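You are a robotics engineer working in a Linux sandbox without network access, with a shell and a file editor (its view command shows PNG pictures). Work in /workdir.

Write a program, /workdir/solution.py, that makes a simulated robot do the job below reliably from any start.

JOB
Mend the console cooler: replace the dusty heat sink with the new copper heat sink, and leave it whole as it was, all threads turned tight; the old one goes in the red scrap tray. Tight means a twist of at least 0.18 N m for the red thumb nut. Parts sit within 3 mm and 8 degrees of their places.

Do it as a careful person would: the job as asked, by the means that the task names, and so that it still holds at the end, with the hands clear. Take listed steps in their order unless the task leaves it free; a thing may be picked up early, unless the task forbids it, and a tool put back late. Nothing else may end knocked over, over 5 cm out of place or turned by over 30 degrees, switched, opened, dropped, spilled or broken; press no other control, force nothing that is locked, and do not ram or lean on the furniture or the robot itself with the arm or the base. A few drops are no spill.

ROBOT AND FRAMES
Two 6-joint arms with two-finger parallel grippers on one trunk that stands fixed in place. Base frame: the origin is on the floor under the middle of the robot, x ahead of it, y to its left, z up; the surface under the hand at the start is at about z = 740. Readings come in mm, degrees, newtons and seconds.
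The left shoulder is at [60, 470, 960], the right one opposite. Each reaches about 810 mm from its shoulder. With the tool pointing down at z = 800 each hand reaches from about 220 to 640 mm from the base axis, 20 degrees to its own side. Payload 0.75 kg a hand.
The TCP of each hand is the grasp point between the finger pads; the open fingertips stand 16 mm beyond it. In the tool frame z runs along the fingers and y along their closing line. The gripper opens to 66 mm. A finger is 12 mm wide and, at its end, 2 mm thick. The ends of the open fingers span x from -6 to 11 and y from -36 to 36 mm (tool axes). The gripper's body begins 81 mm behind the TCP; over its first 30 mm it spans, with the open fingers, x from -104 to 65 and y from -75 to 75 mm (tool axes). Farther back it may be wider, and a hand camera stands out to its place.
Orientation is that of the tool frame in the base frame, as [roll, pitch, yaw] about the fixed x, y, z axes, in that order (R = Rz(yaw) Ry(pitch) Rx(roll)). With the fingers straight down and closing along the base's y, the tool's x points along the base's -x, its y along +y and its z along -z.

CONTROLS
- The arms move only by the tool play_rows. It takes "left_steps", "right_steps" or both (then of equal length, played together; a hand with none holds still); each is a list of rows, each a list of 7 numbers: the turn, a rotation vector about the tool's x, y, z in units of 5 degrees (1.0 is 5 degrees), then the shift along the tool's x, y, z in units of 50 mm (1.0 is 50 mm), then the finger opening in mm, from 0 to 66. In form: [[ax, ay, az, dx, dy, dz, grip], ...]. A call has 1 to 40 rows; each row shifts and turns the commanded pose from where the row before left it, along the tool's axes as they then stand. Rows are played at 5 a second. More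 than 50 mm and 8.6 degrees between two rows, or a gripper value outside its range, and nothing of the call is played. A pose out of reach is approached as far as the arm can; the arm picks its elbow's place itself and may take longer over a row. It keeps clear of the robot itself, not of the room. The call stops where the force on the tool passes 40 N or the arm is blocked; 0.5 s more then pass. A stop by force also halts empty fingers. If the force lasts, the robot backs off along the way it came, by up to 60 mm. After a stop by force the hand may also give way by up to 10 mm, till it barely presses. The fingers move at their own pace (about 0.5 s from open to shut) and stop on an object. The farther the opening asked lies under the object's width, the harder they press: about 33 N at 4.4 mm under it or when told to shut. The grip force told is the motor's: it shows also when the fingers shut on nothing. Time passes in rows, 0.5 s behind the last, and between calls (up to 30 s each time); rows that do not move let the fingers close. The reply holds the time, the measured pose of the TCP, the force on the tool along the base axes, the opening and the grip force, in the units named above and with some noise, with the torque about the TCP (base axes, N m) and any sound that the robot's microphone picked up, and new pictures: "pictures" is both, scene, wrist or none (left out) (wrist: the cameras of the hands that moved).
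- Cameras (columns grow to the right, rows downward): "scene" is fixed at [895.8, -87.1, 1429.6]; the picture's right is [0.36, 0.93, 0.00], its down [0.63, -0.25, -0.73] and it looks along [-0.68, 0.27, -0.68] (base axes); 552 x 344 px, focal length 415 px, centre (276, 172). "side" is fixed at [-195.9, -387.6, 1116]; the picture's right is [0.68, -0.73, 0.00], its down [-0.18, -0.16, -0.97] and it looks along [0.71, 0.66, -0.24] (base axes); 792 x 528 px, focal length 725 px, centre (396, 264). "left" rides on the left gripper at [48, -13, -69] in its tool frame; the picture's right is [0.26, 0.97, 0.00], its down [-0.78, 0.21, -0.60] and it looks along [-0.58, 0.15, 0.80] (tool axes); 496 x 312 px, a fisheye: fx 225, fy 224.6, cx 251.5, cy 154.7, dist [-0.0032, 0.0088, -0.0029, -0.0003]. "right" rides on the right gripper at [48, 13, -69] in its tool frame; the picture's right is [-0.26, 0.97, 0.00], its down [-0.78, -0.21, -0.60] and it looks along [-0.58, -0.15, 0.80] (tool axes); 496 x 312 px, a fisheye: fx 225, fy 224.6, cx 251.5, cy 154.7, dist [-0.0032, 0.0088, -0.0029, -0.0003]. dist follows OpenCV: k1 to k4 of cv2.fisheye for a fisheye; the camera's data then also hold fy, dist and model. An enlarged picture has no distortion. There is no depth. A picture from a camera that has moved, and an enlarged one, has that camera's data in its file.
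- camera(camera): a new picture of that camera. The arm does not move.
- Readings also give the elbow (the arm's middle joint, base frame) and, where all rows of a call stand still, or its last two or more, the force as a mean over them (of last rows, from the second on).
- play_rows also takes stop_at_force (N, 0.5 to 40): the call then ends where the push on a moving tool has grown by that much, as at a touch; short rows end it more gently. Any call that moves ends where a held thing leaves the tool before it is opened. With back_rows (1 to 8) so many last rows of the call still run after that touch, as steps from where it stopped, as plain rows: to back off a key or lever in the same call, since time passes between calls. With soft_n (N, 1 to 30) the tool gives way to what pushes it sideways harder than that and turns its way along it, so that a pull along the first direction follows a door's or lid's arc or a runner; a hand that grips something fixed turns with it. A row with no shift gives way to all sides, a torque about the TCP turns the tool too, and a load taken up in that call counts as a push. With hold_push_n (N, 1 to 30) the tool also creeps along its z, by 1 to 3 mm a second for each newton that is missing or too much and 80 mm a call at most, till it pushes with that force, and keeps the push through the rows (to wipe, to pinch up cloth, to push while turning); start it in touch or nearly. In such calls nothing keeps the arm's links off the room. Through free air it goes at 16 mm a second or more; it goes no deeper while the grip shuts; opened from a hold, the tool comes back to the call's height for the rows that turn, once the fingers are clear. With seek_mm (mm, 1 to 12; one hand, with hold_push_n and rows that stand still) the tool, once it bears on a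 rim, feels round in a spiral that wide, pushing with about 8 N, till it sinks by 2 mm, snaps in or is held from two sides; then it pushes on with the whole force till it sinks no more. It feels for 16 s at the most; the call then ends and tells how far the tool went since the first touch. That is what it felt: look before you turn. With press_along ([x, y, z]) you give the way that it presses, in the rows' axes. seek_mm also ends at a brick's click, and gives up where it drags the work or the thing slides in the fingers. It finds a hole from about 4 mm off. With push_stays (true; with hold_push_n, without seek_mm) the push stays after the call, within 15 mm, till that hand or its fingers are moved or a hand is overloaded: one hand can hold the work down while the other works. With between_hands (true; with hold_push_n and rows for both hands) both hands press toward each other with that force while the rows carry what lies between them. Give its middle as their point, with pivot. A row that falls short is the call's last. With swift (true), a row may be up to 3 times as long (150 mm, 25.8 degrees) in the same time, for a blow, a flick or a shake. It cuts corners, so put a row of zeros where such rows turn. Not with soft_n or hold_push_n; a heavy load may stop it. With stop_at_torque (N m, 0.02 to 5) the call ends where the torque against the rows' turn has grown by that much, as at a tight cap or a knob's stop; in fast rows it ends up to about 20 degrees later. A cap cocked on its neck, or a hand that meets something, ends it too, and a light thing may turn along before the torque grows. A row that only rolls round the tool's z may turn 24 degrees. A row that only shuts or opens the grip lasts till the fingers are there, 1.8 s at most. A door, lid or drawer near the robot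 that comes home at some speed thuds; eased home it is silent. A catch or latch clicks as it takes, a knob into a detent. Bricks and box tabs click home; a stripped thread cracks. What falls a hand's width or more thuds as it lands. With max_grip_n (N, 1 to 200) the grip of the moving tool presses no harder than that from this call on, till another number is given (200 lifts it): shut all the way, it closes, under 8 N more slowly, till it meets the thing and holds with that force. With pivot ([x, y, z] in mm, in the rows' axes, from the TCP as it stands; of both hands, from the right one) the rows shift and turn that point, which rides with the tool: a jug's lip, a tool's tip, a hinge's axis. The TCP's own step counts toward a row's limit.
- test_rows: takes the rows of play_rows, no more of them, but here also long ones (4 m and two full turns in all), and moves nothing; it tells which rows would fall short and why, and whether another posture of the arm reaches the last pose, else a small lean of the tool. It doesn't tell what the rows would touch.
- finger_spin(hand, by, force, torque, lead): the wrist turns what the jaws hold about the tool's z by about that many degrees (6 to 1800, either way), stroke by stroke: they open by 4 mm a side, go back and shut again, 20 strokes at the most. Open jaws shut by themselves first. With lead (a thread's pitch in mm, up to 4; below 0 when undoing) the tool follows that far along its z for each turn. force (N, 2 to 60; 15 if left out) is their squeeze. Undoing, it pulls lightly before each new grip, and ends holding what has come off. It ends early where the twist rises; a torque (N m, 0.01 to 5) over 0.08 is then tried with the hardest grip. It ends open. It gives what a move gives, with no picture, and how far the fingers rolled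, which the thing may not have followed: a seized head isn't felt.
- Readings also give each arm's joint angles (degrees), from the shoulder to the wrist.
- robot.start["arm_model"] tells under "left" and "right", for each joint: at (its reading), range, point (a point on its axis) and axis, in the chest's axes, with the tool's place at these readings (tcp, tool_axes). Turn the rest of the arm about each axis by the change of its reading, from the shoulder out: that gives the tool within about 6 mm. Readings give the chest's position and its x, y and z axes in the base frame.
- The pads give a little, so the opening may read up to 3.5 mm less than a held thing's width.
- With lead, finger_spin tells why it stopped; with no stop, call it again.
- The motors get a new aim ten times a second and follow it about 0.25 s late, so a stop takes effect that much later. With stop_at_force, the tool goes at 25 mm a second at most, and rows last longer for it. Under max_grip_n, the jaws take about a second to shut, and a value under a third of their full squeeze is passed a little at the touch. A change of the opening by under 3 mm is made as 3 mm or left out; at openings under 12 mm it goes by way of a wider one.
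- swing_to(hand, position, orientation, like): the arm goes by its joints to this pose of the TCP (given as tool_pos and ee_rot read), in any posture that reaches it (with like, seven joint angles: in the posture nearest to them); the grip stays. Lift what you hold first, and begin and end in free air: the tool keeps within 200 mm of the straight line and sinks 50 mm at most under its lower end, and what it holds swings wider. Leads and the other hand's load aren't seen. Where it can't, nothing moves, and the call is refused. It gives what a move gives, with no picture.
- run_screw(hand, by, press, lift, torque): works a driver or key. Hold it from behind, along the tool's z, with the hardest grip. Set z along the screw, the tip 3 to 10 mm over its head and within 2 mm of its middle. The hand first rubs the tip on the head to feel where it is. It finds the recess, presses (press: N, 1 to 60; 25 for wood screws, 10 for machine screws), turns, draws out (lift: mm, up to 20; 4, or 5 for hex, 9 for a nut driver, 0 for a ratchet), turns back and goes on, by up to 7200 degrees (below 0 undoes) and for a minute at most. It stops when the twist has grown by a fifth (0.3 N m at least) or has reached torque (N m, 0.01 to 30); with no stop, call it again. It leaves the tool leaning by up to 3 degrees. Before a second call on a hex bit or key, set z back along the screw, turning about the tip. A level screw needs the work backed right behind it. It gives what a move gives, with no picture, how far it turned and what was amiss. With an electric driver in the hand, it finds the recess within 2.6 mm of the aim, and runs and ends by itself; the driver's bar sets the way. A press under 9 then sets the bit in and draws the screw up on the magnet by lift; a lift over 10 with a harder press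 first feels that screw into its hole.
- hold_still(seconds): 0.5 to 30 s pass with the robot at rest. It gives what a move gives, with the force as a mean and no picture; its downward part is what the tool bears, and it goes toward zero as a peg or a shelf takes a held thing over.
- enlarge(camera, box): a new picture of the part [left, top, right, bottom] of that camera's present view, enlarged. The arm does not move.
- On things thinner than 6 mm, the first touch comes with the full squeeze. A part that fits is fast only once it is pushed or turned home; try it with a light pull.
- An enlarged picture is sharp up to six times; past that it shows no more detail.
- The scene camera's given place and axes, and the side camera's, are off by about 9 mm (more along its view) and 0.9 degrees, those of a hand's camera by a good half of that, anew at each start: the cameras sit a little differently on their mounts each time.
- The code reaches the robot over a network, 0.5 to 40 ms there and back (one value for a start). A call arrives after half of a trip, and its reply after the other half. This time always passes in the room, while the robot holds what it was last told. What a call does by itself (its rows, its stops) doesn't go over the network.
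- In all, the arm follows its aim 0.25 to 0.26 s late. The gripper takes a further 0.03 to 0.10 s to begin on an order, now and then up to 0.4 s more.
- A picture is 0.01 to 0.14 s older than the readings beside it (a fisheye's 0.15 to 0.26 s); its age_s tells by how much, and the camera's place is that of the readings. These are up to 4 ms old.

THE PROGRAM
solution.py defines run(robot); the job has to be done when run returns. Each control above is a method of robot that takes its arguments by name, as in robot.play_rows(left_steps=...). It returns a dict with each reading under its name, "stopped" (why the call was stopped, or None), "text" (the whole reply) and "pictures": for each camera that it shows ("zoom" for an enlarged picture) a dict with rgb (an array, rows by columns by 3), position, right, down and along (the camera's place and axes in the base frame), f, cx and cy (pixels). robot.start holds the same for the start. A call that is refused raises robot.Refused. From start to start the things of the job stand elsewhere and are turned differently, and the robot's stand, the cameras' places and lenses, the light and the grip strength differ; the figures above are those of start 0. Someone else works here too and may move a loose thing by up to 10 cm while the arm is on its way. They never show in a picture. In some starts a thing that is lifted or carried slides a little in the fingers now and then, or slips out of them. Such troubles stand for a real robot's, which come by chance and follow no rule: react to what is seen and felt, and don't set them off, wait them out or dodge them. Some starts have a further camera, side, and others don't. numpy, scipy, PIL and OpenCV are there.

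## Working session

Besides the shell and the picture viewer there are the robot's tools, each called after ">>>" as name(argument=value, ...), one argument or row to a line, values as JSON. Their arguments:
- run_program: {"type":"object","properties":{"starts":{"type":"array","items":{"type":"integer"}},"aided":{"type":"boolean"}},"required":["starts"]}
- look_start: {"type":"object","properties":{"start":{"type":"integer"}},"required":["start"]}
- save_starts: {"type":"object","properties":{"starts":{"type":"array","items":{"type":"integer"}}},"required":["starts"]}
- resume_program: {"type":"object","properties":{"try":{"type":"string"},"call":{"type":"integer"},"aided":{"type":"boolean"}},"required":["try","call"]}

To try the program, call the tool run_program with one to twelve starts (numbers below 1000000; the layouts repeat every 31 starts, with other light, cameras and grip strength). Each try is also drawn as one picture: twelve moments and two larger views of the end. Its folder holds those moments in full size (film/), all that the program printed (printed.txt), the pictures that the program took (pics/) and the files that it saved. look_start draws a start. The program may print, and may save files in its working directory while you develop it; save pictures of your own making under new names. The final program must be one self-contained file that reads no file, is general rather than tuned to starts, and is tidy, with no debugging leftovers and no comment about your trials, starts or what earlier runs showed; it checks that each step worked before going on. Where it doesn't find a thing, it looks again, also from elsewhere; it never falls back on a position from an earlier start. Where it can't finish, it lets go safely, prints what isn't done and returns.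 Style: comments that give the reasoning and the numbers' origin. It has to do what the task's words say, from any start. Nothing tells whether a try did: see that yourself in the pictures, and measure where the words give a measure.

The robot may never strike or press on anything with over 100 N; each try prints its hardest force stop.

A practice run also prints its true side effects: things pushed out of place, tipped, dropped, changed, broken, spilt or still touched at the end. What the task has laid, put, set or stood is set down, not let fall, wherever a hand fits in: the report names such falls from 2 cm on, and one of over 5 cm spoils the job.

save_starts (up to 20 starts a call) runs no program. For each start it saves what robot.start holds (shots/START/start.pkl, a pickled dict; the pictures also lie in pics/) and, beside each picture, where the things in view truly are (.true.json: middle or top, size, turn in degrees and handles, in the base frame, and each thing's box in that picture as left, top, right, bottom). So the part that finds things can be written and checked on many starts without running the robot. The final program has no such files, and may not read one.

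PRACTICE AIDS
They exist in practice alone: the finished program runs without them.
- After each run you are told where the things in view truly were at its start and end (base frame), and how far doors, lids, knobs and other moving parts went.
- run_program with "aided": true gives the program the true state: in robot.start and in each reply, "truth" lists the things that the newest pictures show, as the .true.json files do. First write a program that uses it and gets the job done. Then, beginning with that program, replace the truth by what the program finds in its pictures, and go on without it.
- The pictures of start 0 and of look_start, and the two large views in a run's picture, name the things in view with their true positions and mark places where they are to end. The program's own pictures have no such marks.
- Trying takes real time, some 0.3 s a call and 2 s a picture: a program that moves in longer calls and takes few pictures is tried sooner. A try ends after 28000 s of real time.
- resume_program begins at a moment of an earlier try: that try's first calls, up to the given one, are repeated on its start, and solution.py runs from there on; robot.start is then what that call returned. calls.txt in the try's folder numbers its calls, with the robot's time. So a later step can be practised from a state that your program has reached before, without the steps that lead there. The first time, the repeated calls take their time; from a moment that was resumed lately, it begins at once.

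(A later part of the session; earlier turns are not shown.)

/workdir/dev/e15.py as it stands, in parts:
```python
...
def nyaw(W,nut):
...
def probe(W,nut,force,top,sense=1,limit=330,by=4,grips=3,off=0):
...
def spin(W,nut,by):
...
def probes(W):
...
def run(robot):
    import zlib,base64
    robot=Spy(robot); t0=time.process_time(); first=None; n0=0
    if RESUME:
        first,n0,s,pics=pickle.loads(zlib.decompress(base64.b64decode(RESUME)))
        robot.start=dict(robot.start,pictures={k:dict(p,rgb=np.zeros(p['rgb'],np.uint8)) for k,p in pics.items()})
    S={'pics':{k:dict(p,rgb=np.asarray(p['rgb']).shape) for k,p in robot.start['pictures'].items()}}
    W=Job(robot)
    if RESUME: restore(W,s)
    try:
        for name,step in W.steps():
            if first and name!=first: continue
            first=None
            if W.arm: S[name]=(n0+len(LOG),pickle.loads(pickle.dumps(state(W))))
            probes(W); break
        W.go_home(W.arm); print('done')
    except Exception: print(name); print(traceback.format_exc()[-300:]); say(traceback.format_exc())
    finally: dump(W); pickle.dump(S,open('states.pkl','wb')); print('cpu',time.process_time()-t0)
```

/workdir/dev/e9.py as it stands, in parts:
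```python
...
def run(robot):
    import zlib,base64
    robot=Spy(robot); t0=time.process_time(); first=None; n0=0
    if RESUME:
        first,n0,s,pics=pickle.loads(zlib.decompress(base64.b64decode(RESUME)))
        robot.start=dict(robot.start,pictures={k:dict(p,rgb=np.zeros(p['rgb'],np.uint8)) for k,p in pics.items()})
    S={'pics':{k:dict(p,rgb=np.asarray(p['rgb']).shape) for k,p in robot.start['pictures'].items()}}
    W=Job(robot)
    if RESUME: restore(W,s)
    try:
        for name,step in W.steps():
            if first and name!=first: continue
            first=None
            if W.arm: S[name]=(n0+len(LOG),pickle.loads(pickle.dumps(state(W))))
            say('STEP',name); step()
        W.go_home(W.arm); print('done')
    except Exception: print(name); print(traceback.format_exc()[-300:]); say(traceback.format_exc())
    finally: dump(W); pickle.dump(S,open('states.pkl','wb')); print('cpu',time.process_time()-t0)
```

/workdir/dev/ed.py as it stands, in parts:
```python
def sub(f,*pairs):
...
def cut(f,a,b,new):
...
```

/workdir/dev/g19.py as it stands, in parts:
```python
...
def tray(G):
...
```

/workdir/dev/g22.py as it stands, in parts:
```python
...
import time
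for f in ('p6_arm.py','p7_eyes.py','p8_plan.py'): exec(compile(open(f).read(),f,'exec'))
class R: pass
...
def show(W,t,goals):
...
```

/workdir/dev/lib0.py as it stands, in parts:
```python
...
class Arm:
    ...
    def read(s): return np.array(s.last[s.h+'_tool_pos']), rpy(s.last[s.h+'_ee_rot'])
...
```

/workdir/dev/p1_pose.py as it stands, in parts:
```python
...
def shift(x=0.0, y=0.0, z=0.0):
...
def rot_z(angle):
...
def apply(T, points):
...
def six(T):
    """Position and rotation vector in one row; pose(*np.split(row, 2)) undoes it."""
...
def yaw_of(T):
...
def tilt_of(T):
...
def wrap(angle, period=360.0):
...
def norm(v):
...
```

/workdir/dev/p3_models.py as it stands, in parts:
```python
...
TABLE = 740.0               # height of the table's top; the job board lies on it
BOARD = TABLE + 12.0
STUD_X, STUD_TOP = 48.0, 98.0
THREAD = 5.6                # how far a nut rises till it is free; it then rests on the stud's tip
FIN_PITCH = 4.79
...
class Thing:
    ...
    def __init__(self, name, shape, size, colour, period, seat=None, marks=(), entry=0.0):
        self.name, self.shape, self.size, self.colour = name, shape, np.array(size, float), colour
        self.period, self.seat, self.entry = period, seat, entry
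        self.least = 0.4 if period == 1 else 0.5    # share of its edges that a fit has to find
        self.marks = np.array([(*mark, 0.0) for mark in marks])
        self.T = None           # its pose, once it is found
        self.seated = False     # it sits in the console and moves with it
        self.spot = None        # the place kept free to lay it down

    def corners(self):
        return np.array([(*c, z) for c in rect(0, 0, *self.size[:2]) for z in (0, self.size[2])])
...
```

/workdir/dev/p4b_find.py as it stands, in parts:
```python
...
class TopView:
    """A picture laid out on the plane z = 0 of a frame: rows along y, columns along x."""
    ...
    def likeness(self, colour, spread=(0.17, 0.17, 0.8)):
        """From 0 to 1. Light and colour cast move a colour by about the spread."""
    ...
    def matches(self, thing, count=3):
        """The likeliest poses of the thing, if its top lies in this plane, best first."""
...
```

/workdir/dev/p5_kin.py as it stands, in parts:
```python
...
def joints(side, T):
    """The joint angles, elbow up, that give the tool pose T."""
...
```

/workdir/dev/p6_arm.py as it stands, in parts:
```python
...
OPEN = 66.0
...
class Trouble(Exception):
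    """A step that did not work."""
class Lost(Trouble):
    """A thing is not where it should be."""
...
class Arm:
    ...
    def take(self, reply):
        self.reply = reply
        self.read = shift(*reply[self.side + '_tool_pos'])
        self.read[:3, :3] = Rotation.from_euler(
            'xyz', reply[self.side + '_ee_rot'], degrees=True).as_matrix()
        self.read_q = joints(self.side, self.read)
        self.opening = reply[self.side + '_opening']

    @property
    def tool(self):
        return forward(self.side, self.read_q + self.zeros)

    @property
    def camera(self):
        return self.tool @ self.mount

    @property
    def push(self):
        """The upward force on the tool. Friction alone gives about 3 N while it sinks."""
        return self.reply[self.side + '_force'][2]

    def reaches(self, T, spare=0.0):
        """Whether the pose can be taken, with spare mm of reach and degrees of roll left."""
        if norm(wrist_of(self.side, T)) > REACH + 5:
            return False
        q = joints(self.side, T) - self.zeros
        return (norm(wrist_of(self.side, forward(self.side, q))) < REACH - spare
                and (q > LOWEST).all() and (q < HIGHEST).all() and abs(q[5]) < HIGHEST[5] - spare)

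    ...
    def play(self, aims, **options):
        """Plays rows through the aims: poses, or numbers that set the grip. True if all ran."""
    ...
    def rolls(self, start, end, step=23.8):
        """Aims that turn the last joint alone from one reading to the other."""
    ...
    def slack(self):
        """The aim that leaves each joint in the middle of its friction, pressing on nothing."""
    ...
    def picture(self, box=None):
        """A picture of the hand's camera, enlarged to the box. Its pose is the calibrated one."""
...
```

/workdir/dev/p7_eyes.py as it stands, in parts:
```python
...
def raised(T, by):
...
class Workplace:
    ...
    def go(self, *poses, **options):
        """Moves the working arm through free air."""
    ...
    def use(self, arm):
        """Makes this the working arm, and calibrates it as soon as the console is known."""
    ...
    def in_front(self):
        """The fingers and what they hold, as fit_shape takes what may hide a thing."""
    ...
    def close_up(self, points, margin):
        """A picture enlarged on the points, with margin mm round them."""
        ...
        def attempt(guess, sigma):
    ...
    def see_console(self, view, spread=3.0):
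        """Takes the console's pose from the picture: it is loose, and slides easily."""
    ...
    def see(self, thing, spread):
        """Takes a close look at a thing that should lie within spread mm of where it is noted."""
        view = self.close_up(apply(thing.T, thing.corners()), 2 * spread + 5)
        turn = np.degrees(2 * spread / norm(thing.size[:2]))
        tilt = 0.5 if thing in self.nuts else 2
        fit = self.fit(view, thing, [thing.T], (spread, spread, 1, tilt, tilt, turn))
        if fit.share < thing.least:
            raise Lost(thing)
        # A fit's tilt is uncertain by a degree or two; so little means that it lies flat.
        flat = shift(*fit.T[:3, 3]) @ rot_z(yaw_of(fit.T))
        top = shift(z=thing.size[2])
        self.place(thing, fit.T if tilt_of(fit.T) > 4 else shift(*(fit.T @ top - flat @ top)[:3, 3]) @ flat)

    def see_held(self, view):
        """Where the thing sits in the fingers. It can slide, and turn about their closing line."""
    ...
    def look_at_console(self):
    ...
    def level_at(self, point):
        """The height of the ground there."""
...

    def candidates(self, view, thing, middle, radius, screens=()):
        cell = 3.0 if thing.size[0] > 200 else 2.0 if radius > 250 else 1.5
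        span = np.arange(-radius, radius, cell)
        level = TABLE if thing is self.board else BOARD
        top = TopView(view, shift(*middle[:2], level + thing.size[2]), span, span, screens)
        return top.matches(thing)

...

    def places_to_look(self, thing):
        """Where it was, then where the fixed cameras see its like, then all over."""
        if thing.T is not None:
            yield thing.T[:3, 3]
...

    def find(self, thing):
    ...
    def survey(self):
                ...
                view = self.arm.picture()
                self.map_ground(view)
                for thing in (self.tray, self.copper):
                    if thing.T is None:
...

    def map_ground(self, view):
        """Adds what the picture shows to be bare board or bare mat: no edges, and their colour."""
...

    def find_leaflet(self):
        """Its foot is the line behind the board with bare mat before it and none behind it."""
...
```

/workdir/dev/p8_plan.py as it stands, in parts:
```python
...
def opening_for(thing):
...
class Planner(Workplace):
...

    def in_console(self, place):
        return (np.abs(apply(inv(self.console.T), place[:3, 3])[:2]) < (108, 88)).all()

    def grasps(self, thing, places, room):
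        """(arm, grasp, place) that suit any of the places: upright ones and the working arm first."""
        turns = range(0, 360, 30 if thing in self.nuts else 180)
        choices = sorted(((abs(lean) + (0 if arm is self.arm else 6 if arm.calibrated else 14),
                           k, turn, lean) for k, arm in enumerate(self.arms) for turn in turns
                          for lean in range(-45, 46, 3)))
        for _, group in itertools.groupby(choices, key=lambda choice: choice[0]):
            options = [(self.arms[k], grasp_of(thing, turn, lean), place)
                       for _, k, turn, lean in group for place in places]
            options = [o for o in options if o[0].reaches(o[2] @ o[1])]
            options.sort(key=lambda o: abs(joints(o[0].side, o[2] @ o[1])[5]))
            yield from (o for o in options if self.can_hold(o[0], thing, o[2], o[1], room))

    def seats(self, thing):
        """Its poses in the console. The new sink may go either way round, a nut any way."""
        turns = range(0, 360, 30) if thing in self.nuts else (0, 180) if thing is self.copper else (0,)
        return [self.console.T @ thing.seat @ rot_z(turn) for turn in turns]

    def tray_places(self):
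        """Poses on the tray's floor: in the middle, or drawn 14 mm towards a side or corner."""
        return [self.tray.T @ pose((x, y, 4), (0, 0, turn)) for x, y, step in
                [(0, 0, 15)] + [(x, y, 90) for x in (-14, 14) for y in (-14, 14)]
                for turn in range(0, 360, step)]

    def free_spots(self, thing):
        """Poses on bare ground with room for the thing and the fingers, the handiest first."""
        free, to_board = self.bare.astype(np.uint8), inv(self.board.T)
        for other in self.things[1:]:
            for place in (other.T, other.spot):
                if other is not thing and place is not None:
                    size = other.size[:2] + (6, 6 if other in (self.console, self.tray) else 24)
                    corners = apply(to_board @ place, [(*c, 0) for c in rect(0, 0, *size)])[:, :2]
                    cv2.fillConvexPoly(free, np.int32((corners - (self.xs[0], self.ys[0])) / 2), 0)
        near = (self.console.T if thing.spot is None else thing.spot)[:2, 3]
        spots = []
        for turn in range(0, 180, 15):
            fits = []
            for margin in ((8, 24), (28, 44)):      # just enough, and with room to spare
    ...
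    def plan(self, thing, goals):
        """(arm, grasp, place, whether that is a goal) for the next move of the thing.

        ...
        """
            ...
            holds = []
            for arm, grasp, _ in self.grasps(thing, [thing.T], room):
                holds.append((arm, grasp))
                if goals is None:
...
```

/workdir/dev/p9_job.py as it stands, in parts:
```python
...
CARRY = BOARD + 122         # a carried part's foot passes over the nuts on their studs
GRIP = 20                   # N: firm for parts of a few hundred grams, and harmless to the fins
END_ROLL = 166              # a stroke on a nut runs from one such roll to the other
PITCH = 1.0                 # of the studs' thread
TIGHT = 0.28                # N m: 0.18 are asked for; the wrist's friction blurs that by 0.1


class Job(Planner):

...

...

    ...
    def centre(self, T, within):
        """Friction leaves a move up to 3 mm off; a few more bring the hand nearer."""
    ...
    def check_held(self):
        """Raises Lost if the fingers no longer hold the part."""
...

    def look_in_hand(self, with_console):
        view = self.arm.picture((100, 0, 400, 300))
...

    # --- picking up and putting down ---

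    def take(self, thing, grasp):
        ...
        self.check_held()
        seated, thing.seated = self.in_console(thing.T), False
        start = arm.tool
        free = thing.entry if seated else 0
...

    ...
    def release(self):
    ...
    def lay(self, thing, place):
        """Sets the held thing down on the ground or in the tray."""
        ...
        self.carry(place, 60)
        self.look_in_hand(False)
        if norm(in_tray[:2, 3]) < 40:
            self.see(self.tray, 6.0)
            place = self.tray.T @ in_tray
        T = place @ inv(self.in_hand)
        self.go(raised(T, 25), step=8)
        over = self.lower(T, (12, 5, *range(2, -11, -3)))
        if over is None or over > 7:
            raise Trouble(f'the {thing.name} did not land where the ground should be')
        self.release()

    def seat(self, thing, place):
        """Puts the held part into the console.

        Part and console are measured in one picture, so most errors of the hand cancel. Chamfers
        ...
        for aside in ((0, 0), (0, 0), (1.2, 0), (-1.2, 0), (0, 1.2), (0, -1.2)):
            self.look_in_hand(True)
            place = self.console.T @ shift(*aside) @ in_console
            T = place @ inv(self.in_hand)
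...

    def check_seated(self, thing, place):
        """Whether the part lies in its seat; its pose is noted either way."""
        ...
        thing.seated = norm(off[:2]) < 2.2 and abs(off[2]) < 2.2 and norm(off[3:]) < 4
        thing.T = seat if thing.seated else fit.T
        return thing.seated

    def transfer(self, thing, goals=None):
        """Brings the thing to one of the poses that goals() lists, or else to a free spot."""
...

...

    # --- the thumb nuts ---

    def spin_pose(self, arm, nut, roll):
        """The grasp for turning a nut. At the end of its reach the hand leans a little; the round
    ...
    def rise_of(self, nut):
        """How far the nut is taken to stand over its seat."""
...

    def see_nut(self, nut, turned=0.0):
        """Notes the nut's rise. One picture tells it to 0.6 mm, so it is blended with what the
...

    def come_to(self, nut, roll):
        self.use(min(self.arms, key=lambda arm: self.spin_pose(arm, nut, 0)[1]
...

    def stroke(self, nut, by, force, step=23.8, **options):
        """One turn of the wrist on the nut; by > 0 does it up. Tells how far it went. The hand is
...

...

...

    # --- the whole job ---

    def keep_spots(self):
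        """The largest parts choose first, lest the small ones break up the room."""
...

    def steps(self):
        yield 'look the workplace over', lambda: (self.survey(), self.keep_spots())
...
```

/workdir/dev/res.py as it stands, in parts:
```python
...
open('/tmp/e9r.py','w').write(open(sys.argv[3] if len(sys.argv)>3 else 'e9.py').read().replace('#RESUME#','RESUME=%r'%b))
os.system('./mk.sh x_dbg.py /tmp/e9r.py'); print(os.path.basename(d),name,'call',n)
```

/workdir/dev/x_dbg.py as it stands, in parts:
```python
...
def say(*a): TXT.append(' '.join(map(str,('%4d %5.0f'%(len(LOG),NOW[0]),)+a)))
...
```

View /tmp/m.png

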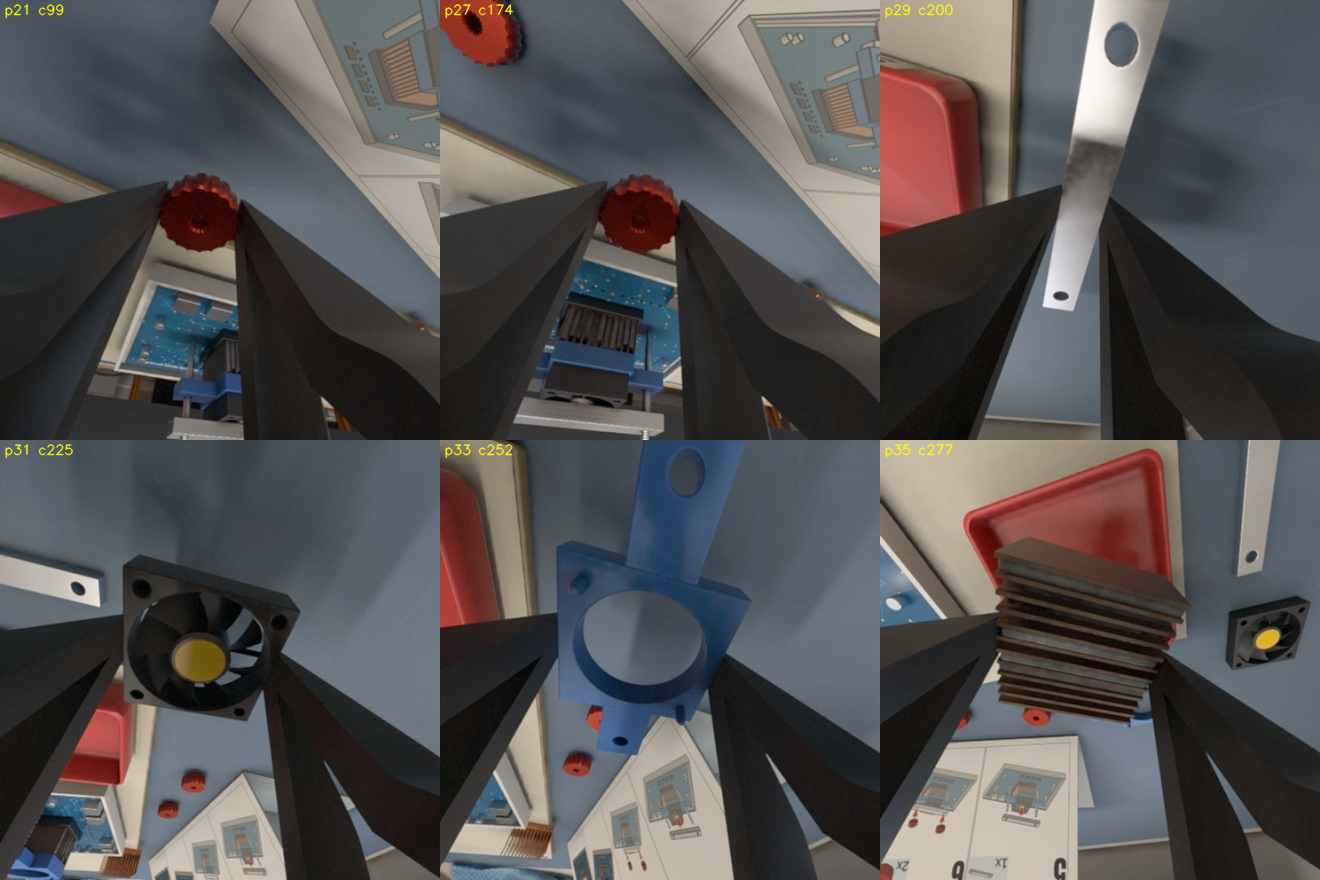

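```bash
cd /workdir/dev; cp p9_job.py old_p9.py; cp p7_eyes.py old_p7.py; python3 - <<'E'
exec(open('ed.py').read())
sub('p3_models.py',"THREAD = 5.6                # how far a nut rises till it is free; it then rests on the stud's tip",
"THREAD = 5.9                # how far a nut rises till it is free; it then rests on the stud's tip",
"self.least = 0.4 if period == 1 else 0.5 ","self.least = 0.35 if period == 1 else 0.5",
"        self.spot = None        # the place kept free to lay it down\n",
"        self.spot = None        # the place kept free to lay it down\n        self.askew = False      # it may lie at any height, and not flat\n")
sub('p6_arm.py','''    def reaches(self, T''','''    @property
    def twist(self):
        """The torque against a rising roll, friction included.

        The last joint gives way by a degree for 0.14 N m. That and the torque reading are each
        off by about 0.04 N m, so their mean is taken.
        """
        return (0.14 * (joints(self.side, self.aim)[5] - self.read_q[5])
                - self.read[:3, 2] @ self.reply[self.side + '_wrist_torque']) / 2

    def reaches(self, T''')
sub('p8_plan.py','''            for arm, grasp, _ in self.grasps(thing, [thing.T], room):
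''','''            for arm, grasp, _ in ([(self.arm, inv(self.in_hand), None)] if self.held
                                  else self.grasps(thing, [thing.T], room)):
''','''    def in_console(self, place):
        return (np.abs(apply(inv(self.console.T), place[:3, 3])[:2]) < (108, 88)).all()

''','')
sub('p7_eyes.py',
'''        fit = self.fit(view, thing, [thing.T], (spread, spread, 1, tilt, tilt, turn))
''','''        height, tilt = (spread / 2, spread) if thing.askew else (1, tilt)
        fit = self.fit(view, thing, [thing.T], (spread, spread, height, tilt, tilt, turn))
''')
cut('p7_eyes.py','    def candidates(','    def places_to_look','''    def in_console(self, place):
        return (np.abs(apply(inv(self.console.T), place[:3, 3])[:2]) < (108, 88)).all()

    def candidates(self, view, thing, middle, radius, screens=()):
        """(score, pose) of what looks like the thing, best first. A part that has fallen may also
        lie on the console's circuit board, or on what is built up there."""
        cell = 3.0 if thing.size[0] > 200 else 2.0 if radius > 250 else 1.5
        span = np.arange(-radius, radius, cell)

        def at(level):
            return TopView(view, shift(*middle[:2], level + thing.size[2]), span, span,
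                           screens).matches(thing)

        found = at(TABLE if thing is self.board else BOARD)
        if thing.askew:
            found = [match for match in found if not self.in_console(match[1])]
            for height in {19.0, thing.seat[2, 3]}:
                found += [match for match in at(BOARD + height) if self.in_console(match[1])]
        return sorted(found, key=lambda match: -match[0])[:4]

    def spot(self, view, thing, middle, radius=240, least=0.05):
        """Whether the thing shows in the working hand's wide picture. If so, it is noted."""
        twins = {self.nuts[0]: self.nuts[1], self.nuts[1]: self.nuts[0], self.dusty: self.copper,
                 self.copper: self.dusty}
        for score, guess in self.candidates(view, thing, middle, radius, self.in_front()):
            twin = twins[thing].T if thing in twins else None
            if score < least or twin is not None and norm(twin[:2, 3] - guess[:2, 3]) < 24:
                continue
            if abs(guess[2, 3] - BOARD) < 1:
                guess[2, 3] = self.level_at(guess[:3, 3])
            close = view if thing is self.board else self.close_up(apply(guess, thing.corners()), 25)
            guesses, sigma = [guess], (6, 6, 3, 1, 1, 4)
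            if thing is self.console:       # the arm is not calibrated yet, and either way may fit
                guesses, sigma = [guess, guess @ rot_z(180)], (10, 10, 10, 3, 3, 4)
            elif thing in (self.dusty, self.copper):
                guesses, sigma = [guess @ rot_z(30 * k) for k in range(6)], (6, 6, 3, 6, 6, 10)
            elif thing.askew:
                guesses, sigma = [guess, raised(guess, 8)], (6, 6, 5, 8, 8, 5)
            fit = self.fit(close, thing, guesses, sigma)
            if fit.share > thing.least:
                if thing.T is not None:     # of its like-looking poses, the one nearest the last
                    turned = yaw_of(inv(fit.T) @ thing.T)
                    fit.T = fit.T @ rot_z(turned - wrap(turned, thing.period))
                self.place(thing, fit.T)
                return True
        return False

''')
sub('p7_eyes.py','''                self.map_ground(view)
''','''                bare, seen = self.ground_in(view)
                self.bare, self.seen = self.bare | bare, self.seen | seen
''')
cut('p7_eyes.py','    def map_ground(','    def find_leaflet','''    def ground_in(self, view):
        """The cells that show bare board or mat (no edges, and their colour), and all that show."""
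        top = TopView(view, self.board.T @ shift(z=6), self.xs, self.ys, self.in_front())
        x, y = np.meshgrid(self.xs, self.ys)
        plain = ndimage.binary_erosion(top.seen & (np.abs(top.edges) < 0.35), border_value=1)
        on_board, bare = (np.abs(x) < 310) & (np.abs(y) < 120), np.zeros_like(plain)
        for zone, colour in ((on_board, self.board.colour), (~on_board, (-0.2, 0.2, 4.5))):
            alike = plain & zone & (top.likeness(colour) > 0.25)
            if alike.any():
                usual = np.median(top.colour[alike], axis=0)
                bare |= plain & zone & (top.likeness(usual, (0.08, 0.08, 0.6)) > 0.25)
        return bare, top.seen

    def taken(self, view, thing, place):
        """The share of a spot that something has come to cover since the ground was mapped."""
        bare, seen = self.ground_in(view)
        x, y = np.meshgrid(self.xs, self.ys)
        cells = apply(inv(place) @ self.board.T, np.stack([x, y, 0 * x], -1))[..., :2]
        spot = (np.abs(cells) < thing.size[:2] / 2 + (2, 8)).all(-1)
        shown = spot & ndimage.binary_erosion(seen, iterations=4)
        return (shown & ~bare).sum() / (shown.sum() + 20), spot

''')
f='p9_job.py'
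cut(f,'END_ROLL =','class Job','''END_ROLL = 166              # a stroke on a nut runs from one such roll to the other
PITCH = 1.0                 # of the studs' thread
TIGHT = 0.28                # N m: 0.18 are asked for, and the wrist's measure is off by up to 0.06


''')
cut(f,'    def look_in_hand','    # --- picking','''    def look_in_hand(self):
        view = self.arm.picture((100, 0, 400, 300))
        self.check_held()
        self.see_held(view)
        return view

''')
sub(f,'''        seated, thing.seated = self.in_console(thing.T), False
''','''        seated, thing.seated, thing.askew = self.in_console(thing.T), False, False
''','''            self.look_in_hand(True)
''','''            self.see_console(self.look_in_hand())
''','''        self.look_in_hand(False)
        if norm(in_tray[:2, 3]) < 40:
            self.see(self.tray, 6.0)
            place = self.tray.T @ in_tray
''','''        view = self.look_in_hand()
        if norm(in_tray[:2, 3]) < 40:
            self.see(self.tray, 6.0)
            place = self.tray.T @ in_tray
        else:
            share, cells = self.taken(view, thing, place)
            if share > 0.3:
                self.bare &= ~cells
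                raise Trouble(f'the spot for the {thing.name} is no longer bare')
''','''        if over is None or over > 7:
''','''        if over is None or over > 7:
            self.bare &= ~self.taken(view, thing, place)[1]
''')
cut(f,'    def transfer(','    # --- the thumb nuts','''    def move_once(self, thing, goals):
        """One pick and place towards one of the poses that goals() lists, or else to a free spot.
        Tells whether the thing has arrived."""
        arm, grasp, place, last = self.plan(thing, goals and goals())
        if arm is not self.arm:
            self.use(arm)       # its calibration shifts what is noted, so the plan is made anew
            return False
        if not self.held:
            self.take(thing, grasp)
        if not self.in_console(place):
            self.lay(thing, place)
            return last and (goals is None or self.check_in_tray(thing))
        place = min(goals(), key=lambda goal: norm(six(inv(place) @ goal)))
        if self.seat(thing, place):
            return self.check_seated(thing, place)
        self.lay(thing, self.plan(thing, None)[2])      # a new grasp may suit better
        return False

    def check_in_tray(self, thing):
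        self.see(thing, 2.0)
        self.see(self.tray, 3.0)
        off = (inv(self.tray.T) @ thing.T)[:3, 3]
        return np.abs(off[:2]).max() < 30 and off[2] < 10 and tilt_of(thing.T) < 8

    # --- when something goes wrong ---

    def persist(self, attempt, *details):
        """Repeats the attempt till it tells that it has worked, and recovers from its troubles."""
        trouble = None
        for _ in range(10):
            try:
                if trouble:
                    print('Trying again:', trouble)
                    self.recover(trouble)
                trouble = None
                if attempt(*details):
                    return
            except Trouble as new:
                trouble = new
        raise trouble or Trouble('ten attempts did not do it')

    def back_off(self):
        """Draws the hand up, clear of everything. Fingers that hold no part let go first."""
        arm = self.arm
        if not self.held and arm.grip == 0:
            arm.play([min(arm.opening + 12, OPEN)])
        self.go(raised(arm.tool, 25), step=4, free=False)
        self.go(raised(arm.tool, max(CARRY + 19 - arm.tool[2, 3], 0)), step=10)

    def recover(self, trouble):
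        self.back_off()
        if isinstance(trouble, Lost):
            thing = trouble.thing
            thing.askew = thing.seat is not None
            if not self.held:
                self.arm.grip = OPEN
            self.find(thing)
            thing.seated = False

''')
sub(f,'''                self.release()
                return
            self.go(raised(T, thing.entry + 12), step=4, free=False)
        raise Trouble(f'the {thing.name} will not go into its place')
''','''                self.release()
                return True
            self.go(raised(T, thing.entry + 12), step=4, free=False)
        return False
''','''        """Puts the held part into the console.
''','''        """Puts the held part into the console, and tells whether it went in.
''','''        thing.T = seat if thing.seated else fit.T
''','''        thing.T, thing.askew = seat if thing.seated else fit.T, not thing.seated
''')
cut(f,'    def see_nut(','    def come_to','''    def see_nut(self, nut, turned):
        """Notes the nut's rise after a turn. The count of the turns tells it better than a picture,
        which is off by up to 0.8 mm; but the picture shows a nut that has not followed."""
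        rise = self.rise_of(nut) - turned / 360 * PITCH
        view = self.look_at_console()
        seat = self.console.T @ nut.seat
        fit = self.fit(view, nut, [raised(seat, min(rise, THREAD))], (1, 1, 2, 0.3, 0.3, 1))
        if fit.share < nut.least:
            raise Lost(nut)
        seen = (inv(seat) @ fit.T)[2, 3] + 0.45     # against the shaded side, it fits that much low
        off = seen - min(rise, THREAD)
        nut.T = raised(seat, min(rise + 0.6 * (off - np.clip(off, -0.9, 0.9)), THREAD))
        return seen

''')
cut(f,'    def stroke(','    # --- the whole job','''    def grip_nut(self, nut, force):
        self.arm.play([self.arm.slack(), 0, 0], max_grip_n=force)
        if abs(self.arm.opening + 0.7 - nut.size[1]) > 2.5:
            raise Trouble(f'the fingers missed the {nut.name}')

    def stroke(self, nut, by, force):
        """One turn of the wrist on the nut; by > 0 does it up. The hand is centred anew each time,
        since a nut that is held off the axis creeps out of the pads."""
        arm, start = self.arm, -np.sign(by) * END_ROLL
        self.centre(self.spin_pose(arm, nut, start)[0], 0.8)
        self.grip_nut(nut, force)
        if not arm.play(arm.rolls(start, start + by)):
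            raise Trouble(f'the fingers slid off the {nut.name}')
        turned = arm.read_q[5] - start
        arm.play([opening_for(nut) - 5, *arm.rolls(arm.read_q[5], start)])
        self.see_nut(nut, turned)

    def undo(self, nut):
        """Turns the nut till it rests on the stud's tip. Only breaking it loose takes force."""
        self.come_to(nut, END_ROLL)
        for _ in range(12):
            rise = self.rise_of(nut)
            self.stroke(nut, -2 * END_ROLL, HARDEST if rise < 0.5 else 12)
            if rise > THREAD - 0.7:         # that stroke ended well past the thread's end
                self.go(raised(self.arm.tool, 20), step=6)
                return True
        raise Trouble(f'the {nut.name} does not come off')

    def run_down(self, nut):
        """Turns the nut down till it just clears the bar. The bar rocks on the fan like a see-saw,
        so neither nut may press on it before the other is there too."""
        self.come_to(nut, -END_ROLL)
        for _ in range(12):
            by = 360 * self.rise_of(nut) / PITCH
            if by < 45:
                self.go(raised(self.arm.tool, 20), step=6)
                return True
            self.stroke(nut, min(by, 2 * END_ROLL), 12)
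        raise Trouble(f'the {nut.name} does not go down its thread')

    def twist_up(self, nut):
        """Turns the nut till it takes the twist TIGHT, and tells how far the hand went.

        On the nut's corners the pads slip at 0.2 N m; on the next flats they hold 0.4. A hand that
        slips for long rolls off the nut sideways, so it grips anew when it has strayed 2.5 mm.
        """
        arm, turned = self.arm, 0.0
        self.come_to(nut, -END_ROLL)
        for _ in range(10):
            self.centre(self.spin_pose(arm, nut, -END_ROLL)[0], 0.8)
            friction = 0.0
            for _ in range(3):
                arm.play([arm.aim @ rot_z(3), arm.grip])
                friction += arm.twist / 3
            self.grip_nut(nut, HARDEST)
            start, roll, twist = arm.tool, arm.read_q[5], 0.0
            while (twist < TIGHT and arm.read_q[5] < END_ROLL - 12 and arm.opening > nut.size[1] - 2.5
                   and abs((inv(arm.tool) @ start)[0, 3]) < 2.5):
                # The twist grows by 0.009 N m a degree, so these steps pass TIGHT by little.
                if not arm.play([arm.aim @ rot_z(12 if twist < 0.08 else 6), 0, 0]):
                    raise Trouble(f'the fingers slid off the {nut.name}')
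                twist = arm.twist - friction
            turned += arm.read_q[5] - roll
            arm.play([opening_for(nut) - 5])
            nut.T = self.console.T @ nut.seat
            if twist >= TIGHT:
                if abs(self.see_nut(nut, 0)) > 2:
                    raise Trouble(f'the {nut.name} is stuck above the bar')
                self.go(raised(arm.tool, 20), step=6)
                return turned
            arm.play(arm.rolls(arm.read_q[5], -END_ROLL))
            self.look_at_console()
        raise Trouble(f'the {nut.name} does not get tight')

    def tighten(self):
        """The nuts in turn, till one of them is found tight again after the other's turn."""
        for count in range(6):
            if self.twist_up(self.nuts[1 - count % 2]) < 45 and count > 1:
                return True
        return False

''')
cut(f,'    def steps(',None,'''    def look_round(self):
        self.survey()
        self.keep_spots()
        return True

    def steps(self):
        """(words, method, its arguments) of each step."""
        yield 'look the workplace over', self.look_round
        for nut in self.nuts:
            yield f'undo the {nut.name}', self.undo, nut
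            yield f'take off the {nut.name}', self.move_once, nut, None
        for part in (self.bar, self.fan, self.collar):
            yield f'take off the {part.name}', self.move_once, part, None
        yield 'put the dusty heat sink in the tray', self.move_once, self.dusty, self.tray_places
        for part in (self.copper, self.collar, self.fan, self.bar):
            yield f'fit the {part.name}', self.move_once, part, lambda: self.seats(part)
        for nut in self.nuts:
            yield f'put on the {nut.name}', self.move_once, nut, lambda: self.seats(nut)
            yield f'run down the {nut.name}', self.run_down, nut
        yield 'tighten the thumb nuts', self.tighten
''')
sub(f,"END_ROLL = 166 ","HARDEST = 200               # this limit leaves the grip its full force\nEND_ROLL = 166 ")
sub('e9.py',"for name,step in W.steps():","for name,*step in W.steps():","say('STEP',name); step()","say('STEP',name); W.persist(*step)")
s=open('x_dbg.py').read()
s+='''
_tk=Workplace.taken
def tk_(W,*a):
    r=_tk(W,*a); say('  taken %.2f'%r[0]); return r
Workplace.taken=tk_
_rec=Job.recover
def rec_(W,t):
    say('RECOVER',t,'|',truth_line()); return _rec(W,t)
Job.recover=rec_
def truth_line():
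    t=TRUTH.get('now') or []; t=t['things'] if isinstance(t,dict) else t
    return '; '.join('%s %d %d %d y%d t%d'%(x['name'].split()[-1] if 'sink' not in x['name'] else x['name'][:6],*x['centre'],x['yaw'],x['tilt']) for x in t if 'centre' in x and 'leaflet' not in x['name'] and 'board' not in x['name'])
TW=[]
_tw=Arm.twist.fget
def tw_(a):
    r=_tw(a); TW.append('%.0f:%.2f'%(a.read_q[5],r)); return r
Arm.twist=property(tw_)
_tu=Job.twist_up
def tu_(W,n):
    try: return _tu(W,n)
    finally: say('  twist',n.name,*TW); TW.clear()
Job.twist_up=tu_
'''
open('x_dbg.py','w').write(s)
# the decisive experiment: both nuts off, stack untouched, on again, tight; then undo one and feel the other
s=open('e15.py').read()
s=s.replace("""        for name,step in W.steps():
            if first and name!=first: continue
            first=None
""","""        for name,*step in W.steps():
            if 'put on' in name: first=None
            if first: continue
""").replace("            probes(W); break","""            say('STEP',name); W.persist(*step)
        say(nyaw(W,W.nuts[0]),nyaw(W,W.nuts[1])); spin(W,W.nuts[0],-660); probe(W,W.nuts[1],200,9,-1,60,by=5)""")
open('e16.py','w').write(s)
E
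python3 res.py 019 'take off the clamp' e16.py
```

```text
1875 ../solution.py
019_start0 take off the clamp bar call 183
```

>>> resume_program(
  try="019_start0",
  call=183,
  aided=true,
)

```text
start 0: the program ran to its end; ended at 738 s after 312 calls; force stops 0; side effects: none; picture: runs/028_start0/film.png
truly, at the start (base frame, mm): open games console middle [369.0, 101.0, 801.0], turned -86.0 degrees; copper heat sink middle [449.0, -75.0, 768.0], turned -17.0 degrees; blue air collar middle [374.0, 102.0, 813.0], turned -86.0 degrees; processor fan middle [374.0, 102.0, 822.0], turned -86.0 degrees; clamp bar middle [374.0, 102.0, 834.0], turned -86.0 degrees; red thumb nut middle [371.0, 149.0, 846.0], turned -86.0 degrees; red thumb nut middle [377.0, 54.0, 846.0], turned -86.0 degrees; dusty heat sink middle [374.0, 102.0, 787.0], turned -86.0 degrees; scrap tray top [416.0, 305.0, 756.0], turned -91.0 degrees; beige job board middle [356.0, 62.0, 746.0], turned -91.0 degrees; console cooler leaflet middle [635.0, 13.0, 873.0], turned -102.0 degrees; red scrap tray middle [416.0, 305.0, 766.0], turned -91.0 degrees
truly, at the end (base frame, mm): open games console middle [359.0, 105.0, 801.0], turned -87.0 degrees; copper heat sink middle [449.0, -75.0, 768.0], turned -17.0 degrees; blue air collar middle [364.0, 106.0, 813.0], turned -87.0 degrees; processor fan middle [364.0, 106.0, 822.0], turned -87.0 degrees; clamp bar middle [364.0, 105.0, 834.0], turned -87.0 degrees; red thumb nut middle [362.0, 153.0, 848.0], turned -50.0 degrees; red thumb nut middle [367.0, 57.0, 846.0], turned 67.0 degrees; dusty heat sink middle [364.0, 105.0, 787.0], turned -87.0 degrees; scrap tray top [416.0, 305.0, 756.0], turned -91.0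 degrees; red scrap tray middle [416.0, 305.0, 766.0], turned -91.0 degrees; beige job board middle [356.0, 62.0, 746.0], turned -91.0 degrees
done
cpu 6.8200126029999995
```

```bash
cd /workdir; grep "twist\|probe\|spun\|RECOVER\|rise" runs/028_start0/log.txt | cut -c1-260 | tail -60; wc -l dev/p*.py
```

```text
  53   382   rise 4.8 -> 4.8
  62   396   rise 3.1 -> 3.9
  70   408   rise 2.7 -> 3.0
  75   419   rise 1.7 -> 2.0
  82   431   rise 1.2 -> 1.1
  87   441   rise 0.3 -> 0.2
  93   447   rise 0.1 -> 0.0
 140   513   rise 5.8 -> 4.8
 148   525   rise 3.9 -> 3.9
 156   538   rise 3.5 -> 3.0
 162   549   rise 2.1 -> 2.1
 171   562   rise 1.8 -> 1.2
 177   573   rise 0.6 -> 0.2
 186   583   rise 0.2 -> 0.0
 217   614   rise -0.1 -> 0.0
 218   615   twist second thumb nut -163:0.06 -160:0.02 -157:0.04 -145:0.09 -133:0.08 -121:0.10 -110:0.11 -97:0.04 -86:0.13 -80:0.20 -75:0.22 -69:0.28 -63:0.28 -56:0.19 -50:0.19 -45:0.29 -40:0.42
 244   645   rise -0.2 -> 0.0
 245   646   twist first thumb nut -163:0.07 -160:-0.01 -157:0.08 -146:0.08 -134:0.11 -122:0.07 -110:0.10 -98:0.07 -86:0.10 -74:0.15 -68:0.13 -63:0.20 -57:0.27 -51:0.29 -46:0.38
 266   668   rise 0.5 -> -0.0
 267   670   twist second thumb nut -163:0.02 -160:0.05 -157:0.04 -147:0.26 -140:0.13 -135:0.30 -131:0.52
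 280   694   rise 1.7 -> 0.9
 280   694 spun first thumb nut -330 (68.0, -87.0, 847.0, [840.0, 855.0])
 285   704   rise 2.3 -> 1.8
 285   704 spun first thumb nut -330 (37.0, -87.0, 848.0, [841.0, 856.0])
 307   728 probe second thumb nut 200 yaw 92.0 (154.0, -87.0, 846.0, [839.0, 854.0]) -3/-2:1.4,-0.29,26.0,-0.1 -8/-6:1.2,-0.34,26.0,-0.1 -14/-11:0.7,-0.23,26.0,-0.0 -19/-17:0.6,-0.12,26.0,-0.1 -24/-22:0.2,-0.10,26.0,-0.1 -30/-27:0.1,-0.09,26.0,-0.1 -35/-32:0.1
 310   730   rise 0.1 -> 0.0
   10 dev/p0_head.py
   57 dev/p1_pose.py
  106 dev/p2_shape.py
  194 dev/p3_models.py
  172 dev/p4_fit.py
   65 dev/p4b_find.py
   52 dev/p5_kin.py
  166 dev/p6_arm.py
  383 dev/p7_eyes.py
  123 dev/p8_plan.py
  375 dev/p9_job.py
   17 dev/plot.py
 1720 total
```

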